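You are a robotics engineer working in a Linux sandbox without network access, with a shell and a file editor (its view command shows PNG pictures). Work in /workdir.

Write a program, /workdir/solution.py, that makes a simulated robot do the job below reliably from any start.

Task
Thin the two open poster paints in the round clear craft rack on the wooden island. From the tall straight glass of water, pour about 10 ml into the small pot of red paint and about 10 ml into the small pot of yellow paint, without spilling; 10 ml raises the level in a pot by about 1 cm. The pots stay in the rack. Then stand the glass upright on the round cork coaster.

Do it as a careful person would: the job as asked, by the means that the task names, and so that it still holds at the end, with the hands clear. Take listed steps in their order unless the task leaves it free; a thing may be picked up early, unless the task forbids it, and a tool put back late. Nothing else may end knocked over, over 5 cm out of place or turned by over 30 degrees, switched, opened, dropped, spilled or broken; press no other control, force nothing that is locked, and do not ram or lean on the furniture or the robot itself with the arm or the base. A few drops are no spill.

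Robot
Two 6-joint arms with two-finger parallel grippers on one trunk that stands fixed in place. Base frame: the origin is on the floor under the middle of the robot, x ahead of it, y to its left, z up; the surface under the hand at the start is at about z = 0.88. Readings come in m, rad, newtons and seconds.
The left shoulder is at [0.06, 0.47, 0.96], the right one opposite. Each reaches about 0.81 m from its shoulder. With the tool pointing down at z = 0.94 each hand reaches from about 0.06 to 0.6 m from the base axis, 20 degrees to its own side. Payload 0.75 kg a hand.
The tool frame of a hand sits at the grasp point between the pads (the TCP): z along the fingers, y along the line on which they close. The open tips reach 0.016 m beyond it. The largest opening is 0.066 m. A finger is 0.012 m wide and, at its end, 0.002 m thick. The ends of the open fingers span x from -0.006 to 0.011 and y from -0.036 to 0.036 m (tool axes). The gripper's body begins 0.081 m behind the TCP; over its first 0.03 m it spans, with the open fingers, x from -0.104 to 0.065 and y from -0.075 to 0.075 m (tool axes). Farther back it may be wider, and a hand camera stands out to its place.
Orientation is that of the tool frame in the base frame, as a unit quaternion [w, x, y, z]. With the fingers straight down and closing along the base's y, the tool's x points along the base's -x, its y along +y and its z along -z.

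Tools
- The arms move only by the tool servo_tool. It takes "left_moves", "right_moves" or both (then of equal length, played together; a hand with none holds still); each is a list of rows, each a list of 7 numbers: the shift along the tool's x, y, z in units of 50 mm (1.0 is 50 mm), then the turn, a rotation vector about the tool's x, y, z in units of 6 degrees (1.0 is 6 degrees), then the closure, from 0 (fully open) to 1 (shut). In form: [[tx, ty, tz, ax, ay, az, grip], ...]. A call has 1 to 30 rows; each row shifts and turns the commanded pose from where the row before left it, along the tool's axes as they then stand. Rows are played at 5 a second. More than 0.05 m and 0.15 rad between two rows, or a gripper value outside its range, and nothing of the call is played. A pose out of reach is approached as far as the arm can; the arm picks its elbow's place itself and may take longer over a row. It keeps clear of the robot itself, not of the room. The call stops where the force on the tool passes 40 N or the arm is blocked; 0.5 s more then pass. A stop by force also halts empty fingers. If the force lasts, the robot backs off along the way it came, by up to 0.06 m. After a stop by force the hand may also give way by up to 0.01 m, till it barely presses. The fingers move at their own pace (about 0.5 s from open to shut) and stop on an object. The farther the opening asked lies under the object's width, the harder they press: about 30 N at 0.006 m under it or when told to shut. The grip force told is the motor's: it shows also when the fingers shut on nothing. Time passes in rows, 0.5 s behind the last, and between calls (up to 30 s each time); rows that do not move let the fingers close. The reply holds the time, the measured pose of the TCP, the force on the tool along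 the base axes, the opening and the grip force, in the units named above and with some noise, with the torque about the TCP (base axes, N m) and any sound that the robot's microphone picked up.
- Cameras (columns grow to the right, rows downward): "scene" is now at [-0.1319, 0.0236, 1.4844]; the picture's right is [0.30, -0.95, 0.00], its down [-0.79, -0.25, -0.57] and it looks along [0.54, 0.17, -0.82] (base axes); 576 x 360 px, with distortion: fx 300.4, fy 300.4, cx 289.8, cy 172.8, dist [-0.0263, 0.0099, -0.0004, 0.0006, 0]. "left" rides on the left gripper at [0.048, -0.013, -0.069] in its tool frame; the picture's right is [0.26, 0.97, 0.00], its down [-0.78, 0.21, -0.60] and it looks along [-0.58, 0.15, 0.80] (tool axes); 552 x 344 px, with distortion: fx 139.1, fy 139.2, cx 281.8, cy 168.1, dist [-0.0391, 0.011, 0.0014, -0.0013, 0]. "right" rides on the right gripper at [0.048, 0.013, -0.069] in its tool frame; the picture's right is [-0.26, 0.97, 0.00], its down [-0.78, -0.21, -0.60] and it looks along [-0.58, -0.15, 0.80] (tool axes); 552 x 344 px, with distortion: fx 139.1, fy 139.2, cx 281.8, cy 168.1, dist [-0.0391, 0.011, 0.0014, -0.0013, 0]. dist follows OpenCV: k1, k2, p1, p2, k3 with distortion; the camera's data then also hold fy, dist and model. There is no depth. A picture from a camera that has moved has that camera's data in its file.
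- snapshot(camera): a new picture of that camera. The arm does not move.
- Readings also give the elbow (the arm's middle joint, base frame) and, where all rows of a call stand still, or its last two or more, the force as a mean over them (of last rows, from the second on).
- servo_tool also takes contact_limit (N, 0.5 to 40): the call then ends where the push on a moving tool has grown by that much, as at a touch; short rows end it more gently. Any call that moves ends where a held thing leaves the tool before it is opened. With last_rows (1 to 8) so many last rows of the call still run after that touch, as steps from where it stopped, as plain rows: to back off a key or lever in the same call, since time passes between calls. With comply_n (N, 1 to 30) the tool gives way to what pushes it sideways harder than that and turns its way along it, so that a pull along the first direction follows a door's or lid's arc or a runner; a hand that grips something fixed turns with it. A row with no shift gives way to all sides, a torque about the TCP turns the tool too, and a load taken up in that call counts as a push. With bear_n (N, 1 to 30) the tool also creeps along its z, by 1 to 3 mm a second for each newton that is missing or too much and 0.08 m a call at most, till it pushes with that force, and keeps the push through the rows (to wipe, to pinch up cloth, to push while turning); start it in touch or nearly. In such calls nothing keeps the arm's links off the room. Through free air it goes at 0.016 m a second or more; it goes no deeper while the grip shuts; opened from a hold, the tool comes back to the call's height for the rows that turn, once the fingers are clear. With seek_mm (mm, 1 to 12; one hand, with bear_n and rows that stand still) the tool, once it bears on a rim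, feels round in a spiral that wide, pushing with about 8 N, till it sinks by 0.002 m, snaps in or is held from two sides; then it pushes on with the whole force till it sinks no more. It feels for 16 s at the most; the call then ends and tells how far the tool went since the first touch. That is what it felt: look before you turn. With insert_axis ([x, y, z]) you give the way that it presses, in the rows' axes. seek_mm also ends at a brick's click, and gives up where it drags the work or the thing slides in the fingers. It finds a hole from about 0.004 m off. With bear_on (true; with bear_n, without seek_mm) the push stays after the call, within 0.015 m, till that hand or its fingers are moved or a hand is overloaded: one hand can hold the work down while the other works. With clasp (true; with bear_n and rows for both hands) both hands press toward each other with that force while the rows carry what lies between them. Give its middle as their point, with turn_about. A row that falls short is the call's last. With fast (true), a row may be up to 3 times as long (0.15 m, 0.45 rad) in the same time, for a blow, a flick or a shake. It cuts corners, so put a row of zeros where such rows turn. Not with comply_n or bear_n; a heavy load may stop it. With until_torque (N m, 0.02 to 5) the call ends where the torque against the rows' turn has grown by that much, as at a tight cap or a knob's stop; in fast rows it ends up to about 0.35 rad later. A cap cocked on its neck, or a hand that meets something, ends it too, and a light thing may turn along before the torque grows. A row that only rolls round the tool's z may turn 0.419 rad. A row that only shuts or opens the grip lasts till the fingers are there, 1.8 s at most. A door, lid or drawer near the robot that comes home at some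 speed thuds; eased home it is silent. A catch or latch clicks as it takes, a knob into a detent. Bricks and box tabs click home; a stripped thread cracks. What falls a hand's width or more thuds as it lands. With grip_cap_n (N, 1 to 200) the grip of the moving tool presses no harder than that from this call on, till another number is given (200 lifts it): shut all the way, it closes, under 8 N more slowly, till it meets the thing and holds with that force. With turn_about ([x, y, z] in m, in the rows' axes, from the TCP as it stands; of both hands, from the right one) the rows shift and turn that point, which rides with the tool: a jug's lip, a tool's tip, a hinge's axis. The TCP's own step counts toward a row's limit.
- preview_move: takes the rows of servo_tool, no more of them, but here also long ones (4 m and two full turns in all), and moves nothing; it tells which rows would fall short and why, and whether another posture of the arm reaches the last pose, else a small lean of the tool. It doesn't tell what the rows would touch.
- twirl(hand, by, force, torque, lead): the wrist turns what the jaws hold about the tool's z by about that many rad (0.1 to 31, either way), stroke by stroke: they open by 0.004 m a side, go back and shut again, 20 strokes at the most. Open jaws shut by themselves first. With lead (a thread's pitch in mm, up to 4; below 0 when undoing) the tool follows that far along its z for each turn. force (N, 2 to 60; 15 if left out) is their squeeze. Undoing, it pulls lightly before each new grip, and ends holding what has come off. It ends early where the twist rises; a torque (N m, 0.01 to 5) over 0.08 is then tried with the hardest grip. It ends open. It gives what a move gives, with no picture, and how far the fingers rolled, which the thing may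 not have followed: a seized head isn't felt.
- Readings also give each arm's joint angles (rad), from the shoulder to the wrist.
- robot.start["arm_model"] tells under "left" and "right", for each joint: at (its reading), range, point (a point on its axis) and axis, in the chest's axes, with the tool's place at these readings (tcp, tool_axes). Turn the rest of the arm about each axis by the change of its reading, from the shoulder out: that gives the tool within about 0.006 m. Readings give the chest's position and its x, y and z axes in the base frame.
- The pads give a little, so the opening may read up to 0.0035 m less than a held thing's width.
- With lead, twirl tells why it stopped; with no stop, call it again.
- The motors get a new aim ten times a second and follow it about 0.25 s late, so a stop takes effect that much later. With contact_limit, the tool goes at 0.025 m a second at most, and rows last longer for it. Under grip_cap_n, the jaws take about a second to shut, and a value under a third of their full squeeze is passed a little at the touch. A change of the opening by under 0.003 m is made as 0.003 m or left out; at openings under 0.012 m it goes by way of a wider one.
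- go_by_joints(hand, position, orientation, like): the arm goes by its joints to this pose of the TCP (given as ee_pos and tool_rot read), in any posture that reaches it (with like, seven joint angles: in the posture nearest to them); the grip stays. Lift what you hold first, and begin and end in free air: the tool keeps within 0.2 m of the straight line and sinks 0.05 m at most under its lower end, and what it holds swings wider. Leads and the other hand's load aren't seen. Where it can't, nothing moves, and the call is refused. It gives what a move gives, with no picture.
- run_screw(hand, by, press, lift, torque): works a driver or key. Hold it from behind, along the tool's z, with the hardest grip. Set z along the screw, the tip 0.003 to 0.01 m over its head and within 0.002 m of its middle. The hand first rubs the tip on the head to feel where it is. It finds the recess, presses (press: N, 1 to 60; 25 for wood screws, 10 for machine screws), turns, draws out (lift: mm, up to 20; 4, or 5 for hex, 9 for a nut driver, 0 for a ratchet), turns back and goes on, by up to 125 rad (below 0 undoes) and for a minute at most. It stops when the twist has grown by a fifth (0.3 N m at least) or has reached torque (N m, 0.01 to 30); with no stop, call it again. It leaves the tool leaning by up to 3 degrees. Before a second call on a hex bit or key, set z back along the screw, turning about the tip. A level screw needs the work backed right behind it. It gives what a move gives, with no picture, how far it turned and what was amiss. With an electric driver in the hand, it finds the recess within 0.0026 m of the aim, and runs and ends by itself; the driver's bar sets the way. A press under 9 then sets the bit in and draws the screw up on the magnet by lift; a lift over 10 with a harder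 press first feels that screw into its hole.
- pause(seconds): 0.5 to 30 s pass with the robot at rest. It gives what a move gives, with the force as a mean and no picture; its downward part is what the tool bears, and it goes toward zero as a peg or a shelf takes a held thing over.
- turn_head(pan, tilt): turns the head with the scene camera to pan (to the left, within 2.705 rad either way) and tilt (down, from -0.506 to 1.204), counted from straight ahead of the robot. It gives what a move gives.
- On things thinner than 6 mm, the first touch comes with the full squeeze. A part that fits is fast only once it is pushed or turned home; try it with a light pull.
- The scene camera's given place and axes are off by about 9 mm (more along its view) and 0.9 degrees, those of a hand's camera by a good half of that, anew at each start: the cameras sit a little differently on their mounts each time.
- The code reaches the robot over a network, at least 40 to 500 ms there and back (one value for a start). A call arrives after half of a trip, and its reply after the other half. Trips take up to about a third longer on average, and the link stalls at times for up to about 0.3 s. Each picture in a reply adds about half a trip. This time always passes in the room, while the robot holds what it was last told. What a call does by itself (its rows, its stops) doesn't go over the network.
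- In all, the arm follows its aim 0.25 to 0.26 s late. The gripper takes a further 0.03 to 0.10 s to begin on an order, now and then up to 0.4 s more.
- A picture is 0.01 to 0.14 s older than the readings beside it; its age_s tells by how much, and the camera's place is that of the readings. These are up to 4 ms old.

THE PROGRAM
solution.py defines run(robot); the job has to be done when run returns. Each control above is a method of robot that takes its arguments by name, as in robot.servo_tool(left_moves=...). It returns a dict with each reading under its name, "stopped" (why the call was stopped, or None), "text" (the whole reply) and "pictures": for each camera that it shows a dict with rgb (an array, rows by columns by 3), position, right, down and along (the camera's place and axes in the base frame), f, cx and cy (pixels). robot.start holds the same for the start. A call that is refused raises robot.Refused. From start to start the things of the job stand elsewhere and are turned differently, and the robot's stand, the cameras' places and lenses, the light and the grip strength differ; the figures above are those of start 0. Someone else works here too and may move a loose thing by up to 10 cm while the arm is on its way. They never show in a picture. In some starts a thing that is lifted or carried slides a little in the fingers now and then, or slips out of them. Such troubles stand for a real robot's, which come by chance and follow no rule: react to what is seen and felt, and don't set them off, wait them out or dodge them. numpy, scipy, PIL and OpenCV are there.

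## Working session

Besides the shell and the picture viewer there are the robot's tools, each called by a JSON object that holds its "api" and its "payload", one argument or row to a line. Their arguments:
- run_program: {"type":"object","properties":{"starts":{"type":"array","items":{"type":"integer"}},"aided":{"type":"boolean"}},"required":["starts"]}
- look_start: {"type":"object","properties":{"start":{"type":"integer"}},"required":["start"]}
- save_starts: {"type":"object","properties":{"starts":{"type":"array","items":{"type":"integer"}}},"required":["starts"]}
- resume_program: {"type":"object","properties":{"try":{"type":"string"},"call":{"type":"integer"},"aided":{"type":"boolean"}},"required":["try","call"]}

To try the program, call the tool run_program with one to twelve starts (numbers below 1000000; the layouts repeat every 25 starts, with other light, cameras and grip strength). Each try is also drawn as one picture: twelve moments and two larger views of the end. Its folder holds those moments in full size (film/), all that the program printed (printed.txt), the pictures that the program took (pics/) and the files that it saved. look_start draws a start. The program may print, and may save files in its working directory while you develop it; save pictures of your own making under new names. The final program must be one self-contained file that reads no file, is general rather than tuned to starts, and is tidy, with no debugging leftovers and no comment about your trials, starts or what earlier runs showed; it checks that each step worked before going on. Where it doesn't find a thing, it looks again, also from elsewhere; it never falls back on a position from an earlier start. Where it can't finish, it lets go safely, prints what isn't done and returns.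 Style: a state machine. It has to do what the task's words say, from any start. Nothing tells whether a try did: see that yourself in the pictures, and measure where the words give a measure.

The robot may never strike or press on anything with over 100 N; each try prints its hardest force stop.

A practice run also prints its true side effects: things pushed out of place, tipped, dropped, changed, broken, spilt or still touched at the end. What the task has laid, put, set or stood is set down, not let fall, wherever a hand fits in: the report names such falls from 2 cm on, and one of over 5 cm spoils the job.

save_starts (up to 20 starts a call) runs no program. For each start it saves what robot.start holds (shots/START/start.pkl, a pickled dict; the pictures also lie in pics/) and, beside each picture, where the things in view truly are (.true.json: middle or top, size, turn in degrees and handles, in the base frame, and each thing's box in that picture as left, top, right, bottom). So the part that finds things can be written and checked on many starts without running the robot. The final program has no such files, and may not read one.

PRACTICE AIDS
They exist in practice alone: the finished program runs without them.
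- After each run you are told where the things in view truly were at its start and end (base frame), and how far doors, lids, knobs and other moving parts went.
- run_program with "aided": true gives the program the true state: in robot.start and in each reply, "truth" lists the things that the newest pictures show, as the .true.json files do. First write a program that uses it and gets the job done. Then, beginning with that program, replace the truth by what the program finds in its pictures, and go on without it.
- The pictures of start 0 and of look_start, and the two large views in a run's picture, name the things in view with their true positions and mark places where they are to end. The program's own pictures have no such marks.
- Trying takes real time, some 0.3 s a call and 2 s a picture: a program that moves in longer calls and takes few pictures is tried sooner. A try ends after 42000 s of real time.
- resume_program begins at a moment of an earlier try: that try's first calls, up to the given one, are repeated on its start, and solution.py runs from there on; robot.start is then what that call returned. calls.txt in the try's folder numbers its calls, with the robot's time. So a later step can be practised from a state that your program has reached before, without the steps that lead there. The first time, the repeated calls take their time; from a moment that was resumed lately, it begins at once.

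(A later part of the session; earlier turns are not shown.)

{"api": "run_program", "payload": {
  "starts": [141,142,143,144,145,146,147,149,152,155,156,181]
}}

```text
start 141: the program ran to its end; ended at 415 s after 235 calls; force stops 0; side effects: spilled 3 ml or g; something was spilt; picture: runs/028_start141/film.png
truly, at the start (base frame, m): tall glass middle [0.36, -0.232, 0.955], turned -8.0 degrees; poster paint pot middle [0.432, 0.108, 0.92], turned -90.0 degrees; poster paint pot middle [0.447, -0.03, 0.92], turned -90.0 degrees; coaster middle [0.714, -0.278, 0.883], turned -136.0 degrees; paint pot lid middle [0.35, 0.31, 0.886], turned -90.0 degrees; art brush middle [0.519, -0.067, 0.967], turned -90.0 degrees; paint pot lid middle [0.423, 0.013, 0.951], turned -90.0 degrees; wooden craft stick middle [0.497, -0.023, 0.983], turned -90.0 degrees; paint pot lid middle [0.35, 0.25, 0.886], turned -90.0 degrees; wooden craft stick middle [0.508, -0.024, 0.983], turned -90.0 degrees; wooden craft stick middle [0.519, -0.025, 0.984], turned -90.0 degrees; wooden craft stick middle [0.53, -0.025, 0.984], turned -90.0 degrees; poster paint pot middle [0.423, 0.013, 0.92], turned -90.0 degrees; paint pot lid middle [0.464, 0.03, 0.951], turned -90.0 degrees; paint pot lid middle [0.416, 0.06, 0.951], turned -90.0 degrees; poster paint pot middle [0.464, 0.03, 0.92], turned -90.0 degrees
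truly, at the end (base frame, m): tall glass middle [0.719, -0.281, 0.961], turned -88.0 degrees; poster paint pot middle [0.432, 0.108, 0.92], turned -90.0 degrees; poster paint pot middle [0.447, -0.03, 0.92], turned -90.0 degrees; coaster middle [0.714, -0.278, 0.883], turned -136.0 degrees; paint pot lid middle [0.35, 0.31, 0.886], turned -90.0 degrees; paint pot lid middle [0.35, 0.25, 0.886], turned -90.0 degrees; glue cap middle [0.518, 0.138, 1.029], turned -90.0 degrees
truly, parts that move: craft turntable turns from 0 (shut) to 360 (open) degrees: -0 at the start, -0 to -0 on the way, -0 at the end
The red paint has got about 10.4 ml.
The yellow paint has got about 9.9 ml.
Both paints are thinned and the glass is on the coaster.

start 142: the program ran to its end; ended at 417 s after 216 calls; force stops 0; side effects: none; picture: runs/028_start142/film.png
truly, at the start (base frame, m): tall glass middle [0.349, -0.183, 0.955], turned 106.0 degrees; poster paint pot middle [0.374, 0.215, 0.92], turned 1.0 degrees; poster paint pot middle [0.36, 0.07, 0.92], turned -90.0 degrees; coaster middle [0.5, -0.088, 0.883], turned -95.0 degrees; paint pot lid middle [0.329, 0.16, 0.951], turned -90.0 degrees; paint pot lid middle [0.336, 0.113, 0.951], turned -90.0 degrees; glue cap middle [0.437, 0.17, 1.029], turned -90.0 degrees; paint pot lid middle [0.378, 0.13, 0.951], turned -90.0 degrees; wooden craft stick middle [0.41, 0.077, 0.983], turned -90.0 degrees; glue cap middle [0.431, 0.238, 1.029], turned -90.0 degrees; wooden craft stick middle [0.421, 0.076, 0.983], turned -90.0 degrees; glue cap middle [0.467, 0.131, 1.023], turned -90.0 degrees; wooden craft stick middle [0.432, 0.075, 0.984], turned -90.0 degrees; poster paint pot middle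 [0.329, 0.16, 0.92], turned -90.0 degrees; poster paint pot middle [0.336, 0.113, 0.92], turned -90.0 degrees; art brush middle [0.432, 0.033, 0.967], turned -90.0 degrees
truly, at the end (base frame, m): tall glass middle [0.502, -0.087, 0.961], turned 70.0 degrees; poster paint pot middle [0.374, 0.215, 0.92], turned 1.0 degrees; poster paint pot middle [0.36, 0.07, 0.92], turned -90.0 degrees; coaster middle [0.5, -0.088, 0.883], turned -95.0 degrees; glue cap middle [0.431, 0.238, 1.029], turned -90.0 degrees; paint pot lid middle [0.35, 0.41, 0.886], turned -90.0 degrees; paint pot lid middle [0.35, 0.35, 0.886], turned -90.0 degrees; glue cap middle [0.437, 0.17, 1.029], turned -90.0 degrees; craft glue bottle middle [0.431, 0.238, 0.954], turned -90.0 degrees; glue cap middle [0.467, 0.131, 1.023], turned -90.0 degrees; paint pot lid middle [0.329, 0.16, 0.951], turned -90.0 degrees; tacky glue bottle middle [0.437, 0.17, 0.956], turned -90.0 degrees
truly, parts that move: craft turntable turns from 0 (shut) to 360 (open) degrees: -0 at the start, -0 to -0 on the way, -0 at the end
The red paint has got about 10.0 ml.
The yellow paint has got about 8.8 ml.
Both paints are thinned and the glass is on the coaster.

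start 143: the program ran to its end; ended at 224 s after 130 calls; force stops 0; side effects: none; picture: runs/028_start143/film.png
truly, at the start (base frame, m): tall glass middle [0.361, -0.31, 0.955], turned 104.0 degrees; poster paint pot middle [0.378, 0.015, 0.92], turned -90.0 degrees; poster paint pot middle [0.393, -0.123, 0.92], turned -90.0 degrees; coaster middle [0.6, -0.347, 0.883], turned -179.0 degrees; art brush middle [0.465, -0.16, 0.967], turned -90.0 degrees; wooden craft stick middle [0.443, -0.116, 0.983], turned -90.0 degrees; wooden craft stick middle [0.454, -0.117, 0.983], turned -90.0 degrees; wooden craft stick middle [0.465, -0.118, 0.984], turned -90.0 degrees; wooden craft stick middle [0.476, -0.118, 0.984], turned -90.0 degrees; paint pot lid middle [0.369, -0.08, 0.951], turned -90.0 degrees; paint pot lid middle [0.41, -0.063, 0.951], turned -90.0 degrees; poster paint pot middle [0.369, -0.08, 0.92], turned -90.0 degrees; paint pot lid middle [0.35, 0.31, 0.886], turned -90.0 degrees; glue cap middle [0.5, -0.062, 1.023], turned -90.0 degrees; paint pot lid middle [0.362, -0.033, 0.951], turned -90.0 degrees; green pencil middle [0.51, -0.1, 0.971], turned -90.0 degrees
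truly, at the end (base frame, m): tall glass middle [0.602, -0.347, 0.961], turned -176.0 degrees; poster paint pot middle [0.378, 0.015, 0.92], turned -90.0 degrees; poster paint pot middle [0.393, -0.123, 0.92], turned -90.0 degrees; coaster middle [0.6, -0.347, 0.883], turned -179.0 degrees; paint pot lid middle [0.35, 0.31, 0.886], turned -90.0 degrees; paint pot lid middle [0.35, 0.25, 0.886], turned -90.0 degrees; art brush middle [0.465, -0.159, 0.967], turned -90.0 degrees
truly, parts that move: craft turntable turns from 0 (shut) to 360 (open) degrees: -0 at the start, -0 to -0 on the way, -0 at the end
The red paint has got about 9.9 ml.
The yellow paint has got about 9.1 ml.
Both paints are thinned and the glass is on the coaster.

start 144: the program ran to its end; ended at 221 s after 133 calls; force stops 0; side effects: none; picture: runs/028_start144/film.png
truly, at the start (base frame, m): tall glass middle [0.362, -0.16, 0.955], turned 89.0 degrees; poster paint pot middle [0.438, 0.058, 0.92], turned -90.0 degrees; poster paint pot middle [0.453, -0.08, 0.92], turned -90.0 degrees; coaster middle [0.63, -0.269, 0.883], turned -96.0 degrees; paint pot lid middle [0.429, -0.037, 0.951], turned -90.0 degrees; wooden craft stick middle [0.503, -0.073, 0.983], turned -90.0 degrees; art brush middle [0.525, -0.117, 0.967], turned -90.0 degrees; wooden craft stick middle [0.514, -0.074, 0.983], turned -90.0 degrees; wooden craft stick middle [0.525, -0.075, 0.984], turned -90.0 degrees; paint pot lid middle [0.422, 0.01, 0.951], turned -90.0 degrees; poster paint pot middle [0.429, -0.037, 0.92], turned -90.0 degrees; paint pot lid middle [0.47, -0.02, 0.951], turned -90.0 degrees; wooden craft stick middle [0.536, -0.075, 0.984], turned -90.0 degrees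; poster paint pot middle [0.422, 0.01, 0.92], turned -90.0 degrees; poster paint pot middle [0.47, -0.02, 0.92], turned -90.0 degrees; glue cap middle [0.53, 0.02, 1.029], turned -90.0 degrees
truly, at the end (base frame, m): tall glass middle [0.631, -0.27, 0.961], turned 145.0 degrees; poster paint pot middle [0.438, 0.058, 0.92], turned -90.0 degrees; poster paint pot middle [0.453, -0.08, 0.92], turned -90.0 degrees; coaster middle [0.631, -0.269, 0.883], turned -96.0 degrees; paint pot lid middle [0.3, 0.26, 0.886], turned -90.0 degrees
truly, parts that move: craft turntable turns from 0 (shut) to 360 (open) degrees: -0 at the start, -0 to -0 on the way, -0 at the end
The red paint has got about 9.9 ml.
The yellow paint has got about 9.9 ml.
Both paints are thinned and the glass is on the coaster.

start 145: the program ran to its end; ended at 515 s after 267 calls; force stops 0; side effects: none; picture: runs/028_start145/film.png
truly, at the start (base frame, m): tall glass middle [0.345, -0.248, 0.955], turned -131.0 degrees; poster paint pot middle [0.378, 0.039, 0.92], turned -90.0 degrees; poster paint pot middle [0.393, -0.099, 0.92], turned -90.0 degrees; coaster middle [0.617, -0.313, 0.883], turned 11.0 degrees; art brush middle [0.465, -0.136, 0.967], turned -90.0 degrees; wooden craft stick middle [0.443, -0.092, 0.983], turned -90.0 degrees; wooden craft stick middle [0.454, -0.093, 0.983], turned -90.0 degrees; wooden craft stick middle [0.465, -0.094, 0.984], turned -90.0 degrees; wooden craft stick middle [0.476, -0.094, 0.984], turned -90.0 degrees; paint pot lid middle [0.35, 0.31, 0.886], turned -90.0 degrees; paint pot lid middle [0.369, -0.056, 0.951], turned -90.0 degrees; paint pot lid middle [0.41, -0.039, 0.951], turned -90.0 degrees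; poster paint pot middle [0.369, -0.056, 0.92], turned -90.0 degrees; paint pot lid middle [0.35, 0.25, 0.886], turned -90.0 degrees; green pencil middle [0.51, -0.076, 0.971], turned -90.0 degrees; glue cap middle [0.5, -0.038, 1.023], turned -90.0 degrees
truly, at the end (base frame, m): tall glass middle [0.614, -0.321, 0.961], turned -91.0 degrees; poster paint pot middle [0.378, 0.039, 0.92], turned -90.0 degrees; poster paint pot middle [0.393, -0.099, 0.92], turned -90.0 degrees; coaster middle [0.618, -0.313, 0.883], turned 11.0 degrees; paint pot lid middle [0.35, 0.31, 0.886], turned -90.0 degrees; paint pot lid middle [0.35, 0.25, 0.886], turned -90.0 degrees; art brush middle [0.465, -0.136, 0.967], turned -90.0 degrees
truly, parts that move: craft turntable turns from 0 (shut) to 360 (open) degrees: -0 at the start, -0 to -0 on the way, -0 at the end
The red paint has got about 9.5 ml.
pour: the lip is no longer over the yellow pot
take: the glass cannot be reached
take: the glass may have been moved
aim: the glass slid in the fingers
The yellow paint has got about 8.9 ml.
Both paints are thinned and the glass is on the coaster.

start 146: the program ran to its end; ended at 445 s after 237 calls; force stops 0; side effects: none; picture: runs/028_start146/film.png
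truly, at the start (base frame, m): tall glass middle [0.494, -0.047, 0.955], turned -68.0 degrees; poster paint pot middle [0.328, 0.208, 0.92], turned -90.0 degrees; poster paint pot middle [0.343, 0.07, 0.92], turned -90.0 degrees; coaster middle [0.499, -0.172, 0.883], turned 44.0 degrees; paint pot lid middle [0.319, 0.113, 0.951], turned -90.0 degrees; paint pot lid middle [0.312, 0.16, 0.951], turned -90.0 degrees; glue cap middle [0.42, 0.17, 1.029], turned -90.0 degrees; wooden craft stick middle [0.393, 0.077, 0.983], turned -90.0 degrees; paint pot lid middle [0.36, 0.13, 0.951], turned -90.0 degrees; wooden craft stick middle [0.404, 0.076, 0.983], turned -90.0 degrees; glue cap middle [0.414, 0.238, 1.029], turned -90.0 degrees; glue cap middle [0.45, 0.131, 1.023], turned -90.0 degrees; wooden craft stick middle [0.415, 0.075, 0.984], turned -90.0 degrees; wooden craft stick middle [0.426, 0.075, 0.984], turned -90.0 degrees; poster paint pot middle [0.319, 0.113, 0.92], turned -90.0 degrees; poster paint pot middle [0.312, 0.16, 0.92], turned -90.0 degrees
truly, at the end (base frame, m): tall glass middle [0.501, -0.174, 0.961], turned -124.0 degrees; poster paint pot middle [0.328, 0.208, 0.92], turned -90.0 degrees; poster paint pot middle [0.343, 0.07, 0.92], turned -90.0 degrees; coaster middle [0.499, -0.172, 0.883], turned 44.0 degrees; glue cap middle [0.414, 0.238, 1.029], turned -90.0 degrees; paint pot lid middle [0.35, 0.41, 0.886], turned -90.0 degrees; paint pot lid middle [0.35, 0.35, 0.886], turned -90.0 degrees; glue cap middle [0.42, 0.17, 1.029], turned -90.0 degrees; craft glue bottle middle [0.414, 0.238, 0.954], turned -90.0 degrees; glue cap middle [0.45, 0.131, 1.023], turned -90.0 degrees; tacky glue bottle middle [0.42, 0.17, 0.956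], turned -90.0 degrees; paint pot lid middle [0.312, 0.16, 0.951], turned -90.0 degrees
truly, parts that move: craft turntable turns from 0 (shut) to 360 (open) degrees: -0 at the start, -0 to -0 on the way, -0 at the end
The red paint has got about 10.8 ml.
The yellow paint has got about 9.1 ml.
Both paints are thinned and the glass is on the coaster.

start 147: the program ran to its end; ended at 328 s after 181 calls; force stops 0; side effects: none; picture: runs/028_start147/film.png
truly, at the start (base frame, m): tall glass middle [0.309, -0.003, 0.955], turned 34.0 degrees; poster paint pot middle [0.241, 0.258, 0.92], turned -90.0 degrees; poster paint pot middle [0.256, 0.12, 0.92], turned -90.0 degrees; coaster middle [0.402, -0.189, 0.883], turned 122.0 degrees; wooden craft stick middle [0.306, 0.127, 0.983], turned -90.0 degrees; glue cap middle [0.333, 0.22, 1.029], turned -90.0 degrees; wooden craft stick middle [0.317, 0.126, 0.983], turned -90.0 degrees; glue cap middle [0.363, 0.181, 1.023], turned -90.0 degrees; wooden craft stick middle [0.328, 0.125, 0.984], turned -90.0 degrees; wooden craft stick middle [0.339, 0.125, 0.984], turned -90.0 degrees; art brush middle [0.328, 0.083, 0.967], turned -90.0 degrees; paint pot lid middle [0.232, 0.163, 0.951], turned -90.0 degrees; paint pot lid middle [0.274, 0.18, 0.951], turned -90.0 degrees; paint pot lid middle [0.225, 0.21, 0.951], turned -90.0 degrees; glue cap middle [0.327, 0.288, 1.029], turned -90.0 degrees; green pencil middle [0.373, 0.143, 0.971], turned -90.0 degrees
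truly, at the end (base frame, m): tall glass middle [0.398, -0.191, 0.961], turned -54.0 degrees; poster paint pot middle [0.241, 0.258, 0.92], turned -90.0 degrees; poster paint pot middle [0.256, 0.12, 0.92], turned -90.0 degrees; coaster middle [0.402, -0.189, 0.883], turned 122.0 degrees; glue cap middle [0.327, 0.288, 1.029], turned -90.0 degrees; glue cap middle [0.333, 0.22, 1.029], turned -90.0 degrees; craft glue bottle middle [0.327, 0.288, 0.954], turned -90.0 degrees; paint pot lid middle [0.35, 0.46, 0.886], turned -90.0 degrees; paint pot lid middle [0.35, 0.4, 0.886], turned -90.0 degrees; glue cap middle [0.363, 0.181, 1.023], turned -90.0 degrees; tacky glue bottle middle [0.333, 0.22, 0.956], turned -90.0 degrees; paint pot lid middle [0.225, 0.21, 0.951], turned -90.0 degrees; paper glue bottle middle [0.363, 0.181, 0.953], turned -90.0 degrees; paint pot lid middle [0.274, 0.18, 0.951], turned -90.0 degrees; craft turntable middle [0.347, 0.194, 0.928], turned to -0.0 degrees (shut 0.0, open 360.0); green pencil middle [0.373, 0.143, 0.971], turned -90.0 degrees
truly, parts that move: craft turntable turns from 0 (shut) to 360 (open) degrees: -0 at the start, -0 to -0 on the way, -0 at the end
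The red paint has got about 8.7 ml.
The yellow paint has got about 8.9 ml.
Both paints are thinned and the glass is on the coaster.

start 149: the program ran to its end; ended at 410 s after 230 calls; force stops 0; side effects: none; picture: runs/028_start149/film.png
truly, at the start (base frame, m): tall glass middle [0.441, -0.027, 0.955], turned 92.0 degrees; poster paint pot middle [0.486, 0.269, 0.92], turned -82.0 degrees; poster paint pot middle [0.474, 0.12, 0.92], turned -90.0 degrees; coaster middle [0.469, -0.15, 0.883], turned 43.0 degrees; paint pot lid middle [0.443, 0.21, 0.951], turned -90.0 degrees; paint pot lid middle [0.45, 0.163, 0.951], turned -90.0 degrees; poster paint pot middle [0.443, 0.21, 0.92], turned -90.0 degrees; paint pot lid middle [0.491, 0.18, 0.951], turned -90.0 degrees; poster paint pot middle [0.45, 0.163, 0.92], turned -90.0 degrees; glue cap middle [0.551, 0.22, 1.029], turned -90.0 degrees; wooden craft stick middle [0.524, 0.127, 0.983], turned -90.0 degrees; glue cap middle [0.545, 0.288, 1.029], turned -90.0 degrees; wooden craft stick middle [0.535, 0.126, 0.983], turned -90.0 degrees; poster paint pot middle [0.491, 0.18, 0.92], turned -90.0 degrees; wooden craft stick middle [0.546, 0.125, 0.984], turned -90.0 degrees; glue cap middle [0.581, 0.181, 1.023], turned -90.0 degrees
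truly, at the end (base frame, m): tall glass middle [0.47, -0.144, 0.961], turned 95.0 degrees; poster paint pot middle [0.486, 0.269, 0.92], turned -82.0 degrees; poster paint pot middle [0.474, 0.12, 0.92], turned -90.0 degrees; coaster middle [0.47, -0.149, 0.883], turned 43.0 degrees; glue cap middle [0.545, 0.288, 1.029], turned -90.0 degrees; paint pot lid middle [0.35, 0.46, 0.886], turned -90.0 degrees; paint pot lid middle [0.35, 0.4, 0.886], turned -90.0 degrees; glue cap middle [0.551, 0.22, 1.029], turned -90.0 degrees; craft glue bottle middle [0.545, 0.288, 0.954], turned -90.0 degrees; paint pot lid middle [0.443, 0.21, 0.951], turned -90.0 degrees; poster paint pot middle [0.443, 0.21, 0.92], turned -90.0 degrees; glue cap middle [0.581, 0.181, 1.023], turned -90.0 degrees; paint pot lid middle [0.491, 0.18, 0.951], turned -90.0 degrees; tacky glue bottle middle [0.551, 0.22, 0.956], turned -90.0 degrees; paint pot lid middle [0.45, 0.163, 0.951], turned -90.0 degrees
truly, parts that move: craft turntable turns from 0 (shut) to 360 (open) degrees: -0 at the start, -0 to -0 on the way, -0 at the end
The red paint has got about 9.6 ml.
aim: the glass slid in the fingers
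The yellow paint has got about 8.8 ml.
Both paints are thinned and the glass is on the coaster.

start 152: the program ran to its end; ended at 272 s after 162 calls; force stops 0; side effects: highball tipped; spilled 84 ml or g; highball was dropped, not set down; something was spilt; picture: runs/028_start152/film.png
truly, at the start (base frame, m): tall glass middle [0.389, 0.021, 0.955], turned -131.0 degrees; poster paint pot middle [0.414, 0.268, 0.92], turned 80.0 degrees; poster paint pot middle [0.412, 0.12, 0.92], turned -90.0 degrees; coaster middle [0.584, -0.081, 0.883], turned -68.0 degrees; paint pot lid middle [0.381, 0.21, 0.951], turned -90.0 degrees; paint pot lid middle [0.388, 0.163, 0.951], turned -90.0 degrees; glue cap middle [0.483, 0.288, 1.029], turned -90.0 degrees; glue cap middle [0.489, 0.22, 1.029], turned -90.0 degrees; paint pot lid middle [0.429, 0.18, 0.951], turned -90.0 degrees; poster paint pot middle [0.381, 0.21, 0.92], turned -90.0 degrees; poster paint pot middle [0.388, 0.163, 0.92], turned -90.0 degrees; wooden craft stick middle [0.462, 0.127, 0.983], turned -90.0 degrees; wooden craft stick middle [0.473, 0.126, 0.983], turned -90.0 degrees; glue cap middle [0.519, 0.181, 1.023], turned -90.0 degrees; poster paint pot middle [0.429, 0.18, 0.92], turned -90.0 degrees; wooden craft stick middle [0.484, 0.125, 0.984], turned -90.0 degrees
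truly, at the end (base frame, m): tall glass middle [0.557, 0.039, 0.91], turned 93.0 degrees; poster paint pot middle [0.414, 0.268, 0.92], turned 80.0 degrees; poster paint pot middle [0.412, 0.121, 0.92], turned -90.0 degrees; coaster middle [0.584, -0.082, 0.883], turned -69.0 degrees; glue cap middle [0.483, 0.288, 1.029], turned -90.0 degrees; glue cap middle [0.489, 0.22, 1.029], turned -90.0 degrees; paint pot lid middle [0.45, 0.46, 0.886], turned -90.0 degrees; paint pot lid middle [0.45, 0.4, 0.886], turned -90.0 degrees; craft glue bottle middle [0.483, 0.288, 0.954], turned -90.0 degrees; paint pot lid middle [0.381, 0.211, 0.951], turned -90.0 degrees; glue cap middle [0.519, 0.181, 1.023], turned -90.0 degrees; tacky glue bottle middle [0.489, 0.22, 0.956], turned -90.0 degrees; paint pot lid middle [0.429, 0.18, 0.951], turned -90.0 degrees; poster paint pot middle [0.381, 0.211, 0.92], turned -90.0 degrees; paint pot lid middle [0.388, 0.164, 0.951], turned -90.0 degrees; wooden craft stick middle [0.461, 0.128, 0.982], turned -90.0 degrees
truly, parts that move: craft turntable turns from 0 (shut) to 360 (open) degrees: -0 at the start, -0 to -0 on the way, -0 at the end
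The red paint has got about 9.5 ml.
stand_aside: the right arm was stopped: stopped in row 5 (right hand): the held thing left the tool; the commanded pose is now the measured one
recover: the glass is not in the fingers
survey: the rack or the standing glass was not found
survey: the rack or the standing glass was not found
survey: the rack or the standing glass was not found
survey: the rack or the standing glass was not found
Not done: the yellow paint has not got its 10 ml; the glass is not on the coaster

start 155: the program ran to its end; ended at 387 s after 196 calls; force stops 0; side effects: none; picture: runs/028_start155/film.png
truly, at the start (base frame, m): tall glass middle [0.327, -0.089, 0.955], turned -71.0 degrees; poster paint pot middle [0.378, 0.169, 0.92], turned -90.0 degrees; poster paint pot middle [0.393, 0.031, 0.92], turned -90.0 degrees; coaster middle [0.586, -0.15, 0.883], turned -67.0 degrees; paint pot lid middle [0.362, 0.121, 0.951], turned -90.0 degrees; paint pot lid middle [0.369, 0.074, 0.951], turned -90.0 degrees; glue cap middle [0.47, 0.131, 1.029], turned -90.0 degrees; paint pot lid middle [0.411, 0.091, 0.951], turned -90.0 degrees; glue cap middle [0.464, 0.199, 1.029], turned -90.0 degrees; poster paint pot middle [0.362, 0.121, 0.92], turned -90.0 degrees; wooden craft stick middle [0.443, 0.038, 0.983], turned -90.0 degrees; poster paint pot middle [0.369, 0.074, 0.92], turned -90.0 degrees; wooden craft stick middle [0.454, 0.037, 0.983], turned -90.0 degrees; glue cap middle [0.5, 0.092, 1.023], turned -90.0 degrees; wooden craft stick middle [0.465, 0.036, 0.984], turned -90.0 degrees; poster paint pot middle [0.411, 0.091, 0.92], turned -90.0 degrees
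truly, at the end (base frame, m): tall glass middle [0.589, -0.147, 0.961], turned -144.0 degrees; poster paint pot middle [0.378, 0.169, 0.92], turned -90.0 degrees; poster paint pot middle [0.393, 0.031, 0.92], turned -90.0 degrees; coaster middle [0.586, -0.15, 0.883], turned -67.0 degrees; paint pot lid middle [0.35, 0.45, 0.886], turned -90.0 degrees; paint pot lid middle [0.35, 0.51, 0.886], turned -90.0 degrees; glue cap middle [0.464, 0.199, 1.029], turned -90.0 degrees; glue cap middle [0.47, 0.131, 1.029], turned -90.0 degrees; craft glue bottle middle [0.464, 0.199, 0.954], turned -90.0 degrees
truly, parts that move: craft turntable turns from 0 (shut) to 360 (open) degrees: -0 at the start, -0 to -0 on the way, -0 at the end
The red paint has got about 10.4 ml.
The yellow paint has got about 9.1 ml.
Both paints are thinned and the glass is on the coaster.

start 156: the program ran to its end; ended at 487 s after 288 calls; force stops 0; side effects: none; picture: runs/028_start156/film.png
truly, at the start (base frame, m): tall glass middle [0.591, -0.107, 0.955], turned -136.0 degrees; poster paint pot middle [0.45, 0.158, 0.92], turned -90.0 degrees; poster paint pot middle [0.465, 0.02, 0.92], turned -90.0 degrees; coaster middle [0.546, -0.25, 0.883], turned 37.0 degrees; paint pot lid middle [0.434, 0.11, 0.951], turned -90.0 degrees; paint pot lid middle [0.441, 0.063, 0.951], turned -90.0 degrees; poster paint pot middle [0.434, 0.11, 0.92], turned -90.0 degrees; paint pot lid middle [0.483, 0.08, 0.951], turned -90.0 degrees; poster paint pot middle [0.441, 0.063, 0.92], turned -90.0 degrees; glue cap middle [0.542, 0.12, 1.029], turned -90.0 degrees; glue cap middle [0.536, 0.188, 1.029], turned -90.0 degrees; wooden craft stick middle [0.515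, 0.027, 0.983], turned -90.0 degrees; wooden craft stick middle [0.526, 0.026, 0.983], turned -90.0 degrees; poster paint pot middle [0.483, 0.08, 0.92], turned -90.0 degrees; wooden craft stick middle [0.537, 0.025, 0.984], turned -90.0 degrees; glue cap middle [0.572, 0.081, 1.023], turned -90.0 degrees
truly, at the end (base frame, m): tall glass middle [0.551, -0.25, 0.961], turned -128.0 degrees; poster paint pot middle [0.45, 0.158, 0.92], turned -90.0 degrees; poster paint pot middle [0.465, 0.02, 0.92], turned -90.0 degrees; coaster middle [0.547, -0.25, 0.883], turned 37.0 degrees; paint pot lid middle [0.5, 0.36, 0.886], turned -90.0 degrees; glue cap middle [0.536, 0.188, 1.029], turned -90.0 degrees; paint pot lid middle [0.5, 0.3, 0.886], turned -90.0 degrees
truly, parts that move: craft turntable turns from 0 (shut) to 360 (open) degrees: -0 at the start, -0 to -0 on the way, -0 at the end
stand_aside: the place for the glass is too near the table's edge
take: the glass may have been moved
The red paint has got about 9.0 ml.
The yellow paint has got about 9.8 ml.
Both paints are thinned and the glass is on the coaster.

start 181: the program ran to its end; ended at 460 s after 285 calls; force stops 0; side effects: none; picture: runs/028_start181/film.png
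truly, at the start (base frame, m): tall glass middle [0.591, -0.107, 0.955], turned -136.0 degrees; poster paint pot middle [0.45, 0.158, 0.92], turned -90.0 degrees; poster paint pot middle [0.465, 0.02, 0.92], turned -90.0 degrees; coaster middle [0.546, -0.25, 0.883], turned 37.0 degrees; paint pot lid middle [0.434, 0.11, 0.951], turned -90.0 degrees; paint pot lid middle [0.441, 0.063, 0.951], turned -90.0 degrees; poster paint pot middle [0.434, 0.11, 0.92], turned -90.0 degrees; paint pot lid middle [0.482, 0.08, 0.951], turned -90.0 degrees; poster paint pot middle [0.441, 0.063, 0.92], turned -90.0 degrees; glue cap middle [0.542, 0.12, 1.029], turned -90.0 degrees; glue cap middle [0.536, 0.188, 1.029], turned -90.0 degrees; wooden craft stick middle [0.515, 0.027, 0.983], turned -90.0 degrees; poster paint pot middle [0.482, 0.08, 0.92], turned -90.0 degrees; wooden craft stick middle [0.526, 0.026, 0.983], turned -90.0 degrees; wooden craft stick middle [0.537, 0.025, 0.984], turned -90.0 degrees; glue cap middle [0.572, 0.081, 1.023], turned -90.0 degrees
truly, at the end (base frame, m): tall glass middle [0.552, -0.249, 0.961], turned -124.0 degrees; poster paint pot middle [0.45, 0.158, 0.92], turned -90.0 degrees; poster paint pot middle [0.465, 0.02, 0.92], turned -90.0 degrees; coaster middle [0.546, -0.25, 0.883], turned 37.0 degrees; paint pot lid middle [0.5, 0.36, 0.886], turned -90.0 degrees; glue cap middle [0.536, 0.188, 1.029], turned -90.0 degrees; paint pot lid middle [0.5, 0.3, 0.886], turned -90.0 degrees
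truly, parts that move: craft turntable turns from 0 (shut) to 360 (open) degrees: -0 at the start, -0 to -0 on the way, -0 at the end
stand_aside: the place for the glass is too near the table's edge
stand_aside: the place for the glass is too near the table's edge
The red paint has got about 10.4 ml.
The yellow paint has got about 8.8 ml.
Both paints are thinned and the glass is on the coaster.
```

```bash
cd /workdir/dev && cat cyc.py && python cyc.py 028 | cut -c1-200 | head -170
```

```text
import sys,glob,re
for f in sorted(glob.glob('/workdir/runs/%s*/say.txt'%sys.argv[1])):
    col=None; out=''; way=None; seen=0; first=True
    for l in open(f):
        w=l.replace('[',' ').replace(']',' ').split()
        if len(w)<4: continue
        if w[3]=='way': way=w[4:7]
        if w[3]=='gauge': seen=float(w[-1])
        if w[3]=='play': hand=w[4][0]
        if w[3]=='TROUBLE': out+=' !'+' '.join(w[4:])[:38]+'!'
        if w[3]=='cycle':
            if w[4]!=col: col=w[4]; out+='\n  %s%s h%d:'%(hand,col[0],float(way[2])*1e3+.1)
            out+=' %.1f>%.1f/%d'%(float(w[5]),float(w[6]),float(w[8])*10+.5)+('(%.1f)'%float(w[9]) if float(w[9])>0.7 else '')
            if len(sys.argv)>2: out+='[%.0f %.0f %.0f s%.1f]'%(*map(float,w[12:15]),seen)
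        last=w
    print(f.split('/')[-2],'real %s'%last[1],out)
028_start141 real 3180 
  lr h12: 70.5>11.0/0 72.7>11.1/0 74.9>11.2/0 77.1>11.1/0 79.3>10.2/0(0.7) 80.5>10.0/0(1.4) 81.4>7.8/1(3.2) 81.7>5.1/1(5.6) 81.8>4.9/1(6.7) 81.6>4.7/2(7.3) 82.3>0.0/11(10.4)
  ry h15: 70.5>11.3/0 72.7>11.2/0 74.9>11.3/0 77.1>11.4/0 79.3>10.7/0 80.7>10.3/0(1.2) 81.6>9.5/1(2.0) 82.1>8.2/1(3.2) 82.6>6.6/0(4.8) 82.6>5.5/1(5.9) 83.0>4.0/4(7.5) 83.4>0.0/9(9.9)
028_start142 real 2115 
  lr h24: 70.5>9.8/0 72.7>9.8/0 74.9>9.7/0 77.1>7.2/1(2.0) 77.4>4.2/6(6.6) 76.8>0.0/10(10.0)
  ry h15: 70.5>11.3/0 72.7>11.0/0 74.9>11.3/0 77.1>9.5/0(1.2) 77.9>6.6/0(4.3) 77.7>4.2/4(6.8) 77.5>3.5/7(8.0) 77.8>3.6/7(8.8)
028_start143 real 2861 
  rr h18: 70.5>10.2/0 72.7>10.4/0 74.9>10.1/0 77.1>9.0/1(0.9) 78.2>4.6/1(4.8) 77.6>4.7/2(6.1) 78.0>4.0/3(7.2) 78.7>0.0/8(9.9)
  ry h15: 70.5>11.9/0 72.7>12.0/1 74.9>11.9/1 77.1>10.6/1(0.9) 78.2>10.1/0(1.9) 78.7>9.9/1(2.6) 79.1>9.8/0(3.1) 79.9>7.1/1(5.0) 80.3>5.6/1(6.5) 80.0>5.0/1(7.2) 80.7>4.3/1(8.0) 80.8>16.8/6(9.1)
028_start144 real 1890 
  rr h18: 70.5>10.6/0 72.7>9.6/0 74.1>8.7/1(1.9) 74.5>7.9/1(3.0) 75.1>7.1/1(4.4) 75.2>5.5/1(5.3) 75.8>4.2/2(6.7) 75.5>2.6/7(8.1) 75.7>0.0/10(9.9)
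  ry h15: 70.5>11.3/0 72.7>11.1/0 74.9>11.1/0 77.1>9.9/0(1.1) 78.0>6.6/0(4.3) 77.7>4.4/1(6.3) 77.8>4.0/4(7.5) 78.3>3.1/6(8.7) 77.6>0.0/10(9.9)
028_start145 real 3198 
  rr h18: 70.5>9.0/0 72.7>9.2/0 74.9>8.9/0 77.1>8.3/1 78.7>4.5/1(4.0) 78.3>3.9/7(7.2) 78.6>3.3/10(9.5)
  ry h18: 70.5>12.0/0 72.7>11.9/0 74.9>11.9/0 77.1>12.0/0 !the lip is no longer over the yellow p! !the glass cannot be reached! !the glass may have been moved! !the glass slid in the fingers! 77.1>11
028_start146 real 3228 
  lr h12: 70.5>10.2/0 72.7>10.1/0 74.9>10.3/0 77.1>7.2/1(2.3) 77.2>6.9/0(3.6) 77.7>5.8/0(4.8) 77.7>5.5/1(5.5) 78.3>4.8/1(6.3) 78.5>3.7/3(7.1) 78.5>4.1/7(8.1) 78.8>0.0/12(10.8)
  ry h15: 70.5>11.7/0 72.7>11.8/0 74.9>11.6/0 77.1>10.8/0 78.5>10.2/0(1.7) 79.0>9.0/0(2.9) 79.6>6.3/2(5.4) 79.8>5.4/0(6.5) 79.6>4.1/2(7.5) 80.3>5.2/1(8.5) 79.8>4.3/9(9.1)
028_start147 real 2249 
  lr h18: 70.5>10.7/0 72.7>10.8/1 74.9>9.9/2 76.5>10.1/1 77.6>4.9/0(4.8) 77.1>4.7/5(7.1) 76.8>4.2/6(7.8) 77.5>3.9/6(8.7)
  ry h18: 70.5>11.2/0 72.7>11.4/0 74.9>11.3/0 77.1>11.1/0 79.3>6.8/0(3.4) 79.1>5.0/1(6.0) 79.0>4.5/1(6.8) 79.1>3.0/4(8.0) 79.4>2.7/8(8.9)
028_start149 real 2607 
  lr h24: 70.5>10.1/0 72.7>9.8/0 74.9>9.9/0 77.1>6.5/0(2.9) 77.2>4.3/3(6.1) 76.9>0.0/9(9.6) !the glass slid in the fingers!
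  ly h18: 70.5>10.2/0 72.7>10.1/2 74.9>10.2/1 77.1>8.3/0(1.3) 77.9>8.0/1(2.4) 78.2>6.3/1(3.9) 78.5>5.4/2(5.5) 78.9>4.9/3(7.0) 78.6>5.8/4(7.9) 79.1>4.9/4(8.7) 78.6>5.0/5(8.8)
028_start152 real 1584 
  lr h18: 70.5>9.8/0 72.7>9.8/0 74.9>9.8/0 77.1>9.0/0 78.5>8.5/0(1.5) 79.2>7.2/0(2.7) 79.8>5.0/0(4.7) 79.6>5.5/5(6.8) 79.5>4.8/6(8.0) 79.8>5.2/10(9.5) !the right arm was stopped: stopped in ! !the gla
028_start155 real 2873 
  lr h18: 70.5>10.4/0 72.7>10.6/0 74.9>10.6/0 77.1>9.1/0(0.8) 78.2>4.8/0(4.6) 77.7>4.1/4(6.7) 77.7>4.7/5(7.9) 78.1>4.0/4(8.6) 77.7>4.3/4(8.5) 78.2>4.4/3(7.6) 78.9>4.4/4(7.0) 79.1>0.0/10(10.4)
  ry h15: 70.5>12.0/0 72.7>11.6/0 74.9>11.9/0 77.1>10.2/1(1.3) 77.9>9.3/1(2.8) 78.3>7.4/0(4.7) 77.6>6.7/0(5.2) 78.5>4.5/1(6.8) 78.5>3.9/4(8.0) 78.9>3.4/9(9.1)
028_start156 real 3071  !the place for the glass is too near th! !the glass may have been moved!
  lr h15: 70.5>9.8/0 72.7>10.0/1 74.9>10.1/1 77.1>10.0/0 79.3>8.7/1(0.9) 80.4>6.1/0(3.4) 80.5>6.0/3(5.5) 80.8>5.2/7(8.0) 80.5>4.8/7(9.0)
  ry h15: 70.5>11.5/0 72.7>11.3/0 74.9>11.3/0 77.1>11.0/2 78.9>10.5/1(1.1) 79.8>7.5/2(4.0) 79.7>7.5/0(4.7) 79.9>6.9/3(6.0) 80.3>5.5/2(6.8) 80.3>5.0/2(7.2) 81.0>4.4/4(8.0) 81.2>0.0/6(9.8)
028_start181 real 2711  !the place for the glass is too near th! !the place for the glass is too near th!
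  lr h15: 70.5>9.9/0 72.7>9.9/0 74.9>9.9/0 77.1>9.1/1 78.5>6.6/0(3.0) 78.7>5.8/1(4.4) 78.7>4.8/2(5.8) 79.1>4.7/5(7.7) 79.3>0.0/11(10.4)
  ry h15: 70.5>10.9/0 72.7>10.9/0 74.9>11.0/0 77.1>9.4/0(1.0) 78.1>6.9/0(3.7) 78.1>5.1/0(5.5) 78.3>4.4/1(6.7) 78.1>3.0/6(8.0) 78.4>2.8/7(8.8)
```

```bash
cd /workdir/runs/028_start152 && ls && tail -60 say.txt | cut -c1-220 | grep -v "^ *$" | head -80; tail -45 calls.txt | cut -c1-200
```

```text
calls.txt
film
film.png
log.pkl
pics
printed.txt
say.txt
solution.py
 213.0 1291 #363 aside [-2.25  -1.171 -1.548]
 216.6 1296 #365 play right 4 [0.436 0.663 1.344 1.487 1.436 1.155] [ -2.777  -2.539   8.459 -12.214  -0.966   1.216] 0.06 None
 216.6 1297 #368 hold [ 36.813   0.709 -10.51 ] [ 56.054   0.846 -11.836] 0.546
 218.8 1301 #370 play right 5 [0.436 0.646 1.319 1.468 1.442 1.22 ] [ -2.777  57.283   9.171 -15.099  -8.345  -5.371] 0.06 None
 218.8 1302 #373 hold [ 36.798   0.75  -10.443] [ 56.      0.864 -12.086] 0.563
 222.5 1337 #375 play right 13 [0.438 0.56  1.204 1.44  1.464 1.421] [ -0.777  51.744  12.018 -19.674  -9.192  -3.734] 0.062 None
 222.5 1339 #378 hold [10.934  0.291 -6.734] [ 53.952   3.251 -19.011] 0.431
 222.5 1339 #379 STATE choose
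 222.5 1339 #380 STATE stand_aside
 222.5 1340 #381 relay [ 0.45  -0.077  0.895] 0.025 110
 222.5 1340 #382 route right [0.438 0.56  1.204 1.44  1.464 1.421] [array([0.455, 0.464, 1.117, 1.229, 1.386, 1.565])]
 226.4 1385 #384 play right 5 [0.457 0.45  1.114 1.239 1.389 1.564] [-1.295 36.578  8.829 -9.197  2.218 -4.946] 0.0 stopped in row 5 (right hand): the held thing left the tool; the commanded pose is now the measured one
 226.4 1385 #385 TROUBLE the right arm was stopped: stopped in row 5 (right hand): the held thing left the tool; the commanded pose is now the measured one 
 226.4 1385 #386 STATE recover
 226.4 1385 #387 TROUBLE the glass is not in the fingers 
 226.4 1385 #388 STATE recover
 226.4 1385 #389 STATE survey
 226.4 1385 #390 route right [0.457 0.45  1.114 1.239 1.389 1.564] [array([ 0.  , -0.2 ,  1.15,  0.  ,  1.9 ,  0.  ])]
 230.6 1474 #392 play right 17 [0.218 0.117 1.143 0.634 1.644 0.777] [-7.    20.149  4.5   18.5   -4.5    0.   ] 0.0 None
 234.7 1486 #394 play right 17 [-0.019 -0.199  1.155  0.012  1.899 -0.007] [-26.      8.942   9.5    30.5    -5.5    -7.   ] 0.0 None
 235.8 1492 #397 rack 0.534 0.462 0.336 0.0
 235.8 1492 #398 glass [0.483 0.041 0.88 ] 0.563
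 235.8 1492 #399 coaster from head [ 0.555 -0.072  0.886] 0.684
 237.8 1497 #402 glass [0.488 0.044 0.88 ] 0.59
 239.8 1502 #405 glass [0.478 0.038 0.88 ] 0.507
 241.8 1507 #408 glass [0.488 0.043 0.88 ] 0.552
 243.7 1512 #411 glass [0.489 0.041 0.88 ] 0.604
 243.7 1512 #412 TROUBLE the rack or the standing glass was not found 
 243.7 1512 #413 STATE recover
 243.7 1512 #414 STATE survey
 245.4 1517 #417 rack 0.548 0.454 0.349 0.0
 245.4 1517 #418 glass [0.484 0.043 0.88 ] 0.552
 245.4 1517 #419 coaster from head [ 0.555 -0.072  0.886] 0.688
 247.4 1522 #422 glass [0.488 0.045 0.88 ] 0.554
 249.4 1527 #425 glass [0.483 0.036 0.88 ] 0.504
 251.2 1532 #428 glass [0.486 0.041 0.88 ] 0.59
 253.1 1536 #431 glass [0.489 0.041 0.88 ] 0.545
 253.1 1536 #432 TROUBLE the rack or the standing glass was not found 
 253.1 1536 #433 STATE recover
 253.1 1536 #434 STATE survey
 254.9 1540 #437 rack 0.542 0.458 0.341 0.0
 254.9 1540 #438 glass [0.483 0.041 0.88 ] 0.526
 254.9 1540 #439 coaster from head [ 0.555 -0.072  0.886] 0.681
 256.9 1545 #442 glass [0.489 0.044 0.88 ] 0.567
 258.9 1550 #445 glass [0.479 0.036 0.88 ] 0.491
 260.7 1555 #448 glass [0.488 0.043 0.88 ] 0.589
 262.6 1560 #451 glass [0.508 0.044 0.88 ] 0.551
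 262.6 1560 #452 TROUBLE the rack or the standing glass was not found 
 262.6 1560 #453 STATE recover
 262.6 1560 #454 STATE survey
 264.4 1564 #457 rack 0.545 0.462 0.34 0.0
 264.4 1564 #458 glass [0.483 0.041 0.88 ] 0.538
 264.4 1564 #459 coaster from head [ 0.555 -0.072  0.886] 0.68
 266.4 1569 #462 glass [0.495 0.045 0.88 ] 0.582
 268.4 1574 #465 glass [0.478 0.038 0.88 ] 0.481
 270.2 1579 #468 glass [0.488 0.043 0.88 ] 0.58
 272.1 1584 #471 glass [0.49  0.041 0.88 ] 0.546
 272.1 1584 #472 TROUBLE the rack or the standing glass was not found 
 272.1 1584 #473 STATE give_up
 272.1 1584 #474 STATE finish
118 222.5 s servo_tool
119 222.8 s snapshot
120 226.4 s servo_tool
121 230.6 s servo_tool
122 234.7 s servo_tool
123 235.8 s turn_head
124 236.0 s snapshot
125 237.8 s turn_head
126 238.0 s snapshot
127 239.8 s turn_head
128 240.2 s snapshot
129 241.8 s turn_head
130 242.0 s snapshot
131 243.7 s turn_head
132 243.8 s snapshot
133 245.4 s turn_head
134 245.6 s snapshot
135 247.4 s turn_head
136 247.6 s snapshot
137 249.4 s turn_head
138 249.6 s snapshot
139 251.2 s turn_head
140 251.4 s snapshot
141 253.1 s turn_head
142 253.3 s snapshot
143 254.9 s turn_head
144 255.1 s snapshot
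145 256.9 s turn_head
146 257.1 s snapshot
147 258.9 s turn_head
148 259.1 s snapshot
149 260.7 s turn_head
150 260.9 s snapshot
151 262.6 s turn_head
152 262.8 s snapshot
153 264.4 s turn_head
154 264.6 s snapshot
155 266.4 s turn_head
156 266.5 s snapshot
157 268.4 s turn_head
158 268.5 s snapshot
159 270.2 s turn_head
160 270.4 s snapshot
161 272.1 s turn_head
162 272.3 s snapshot
```

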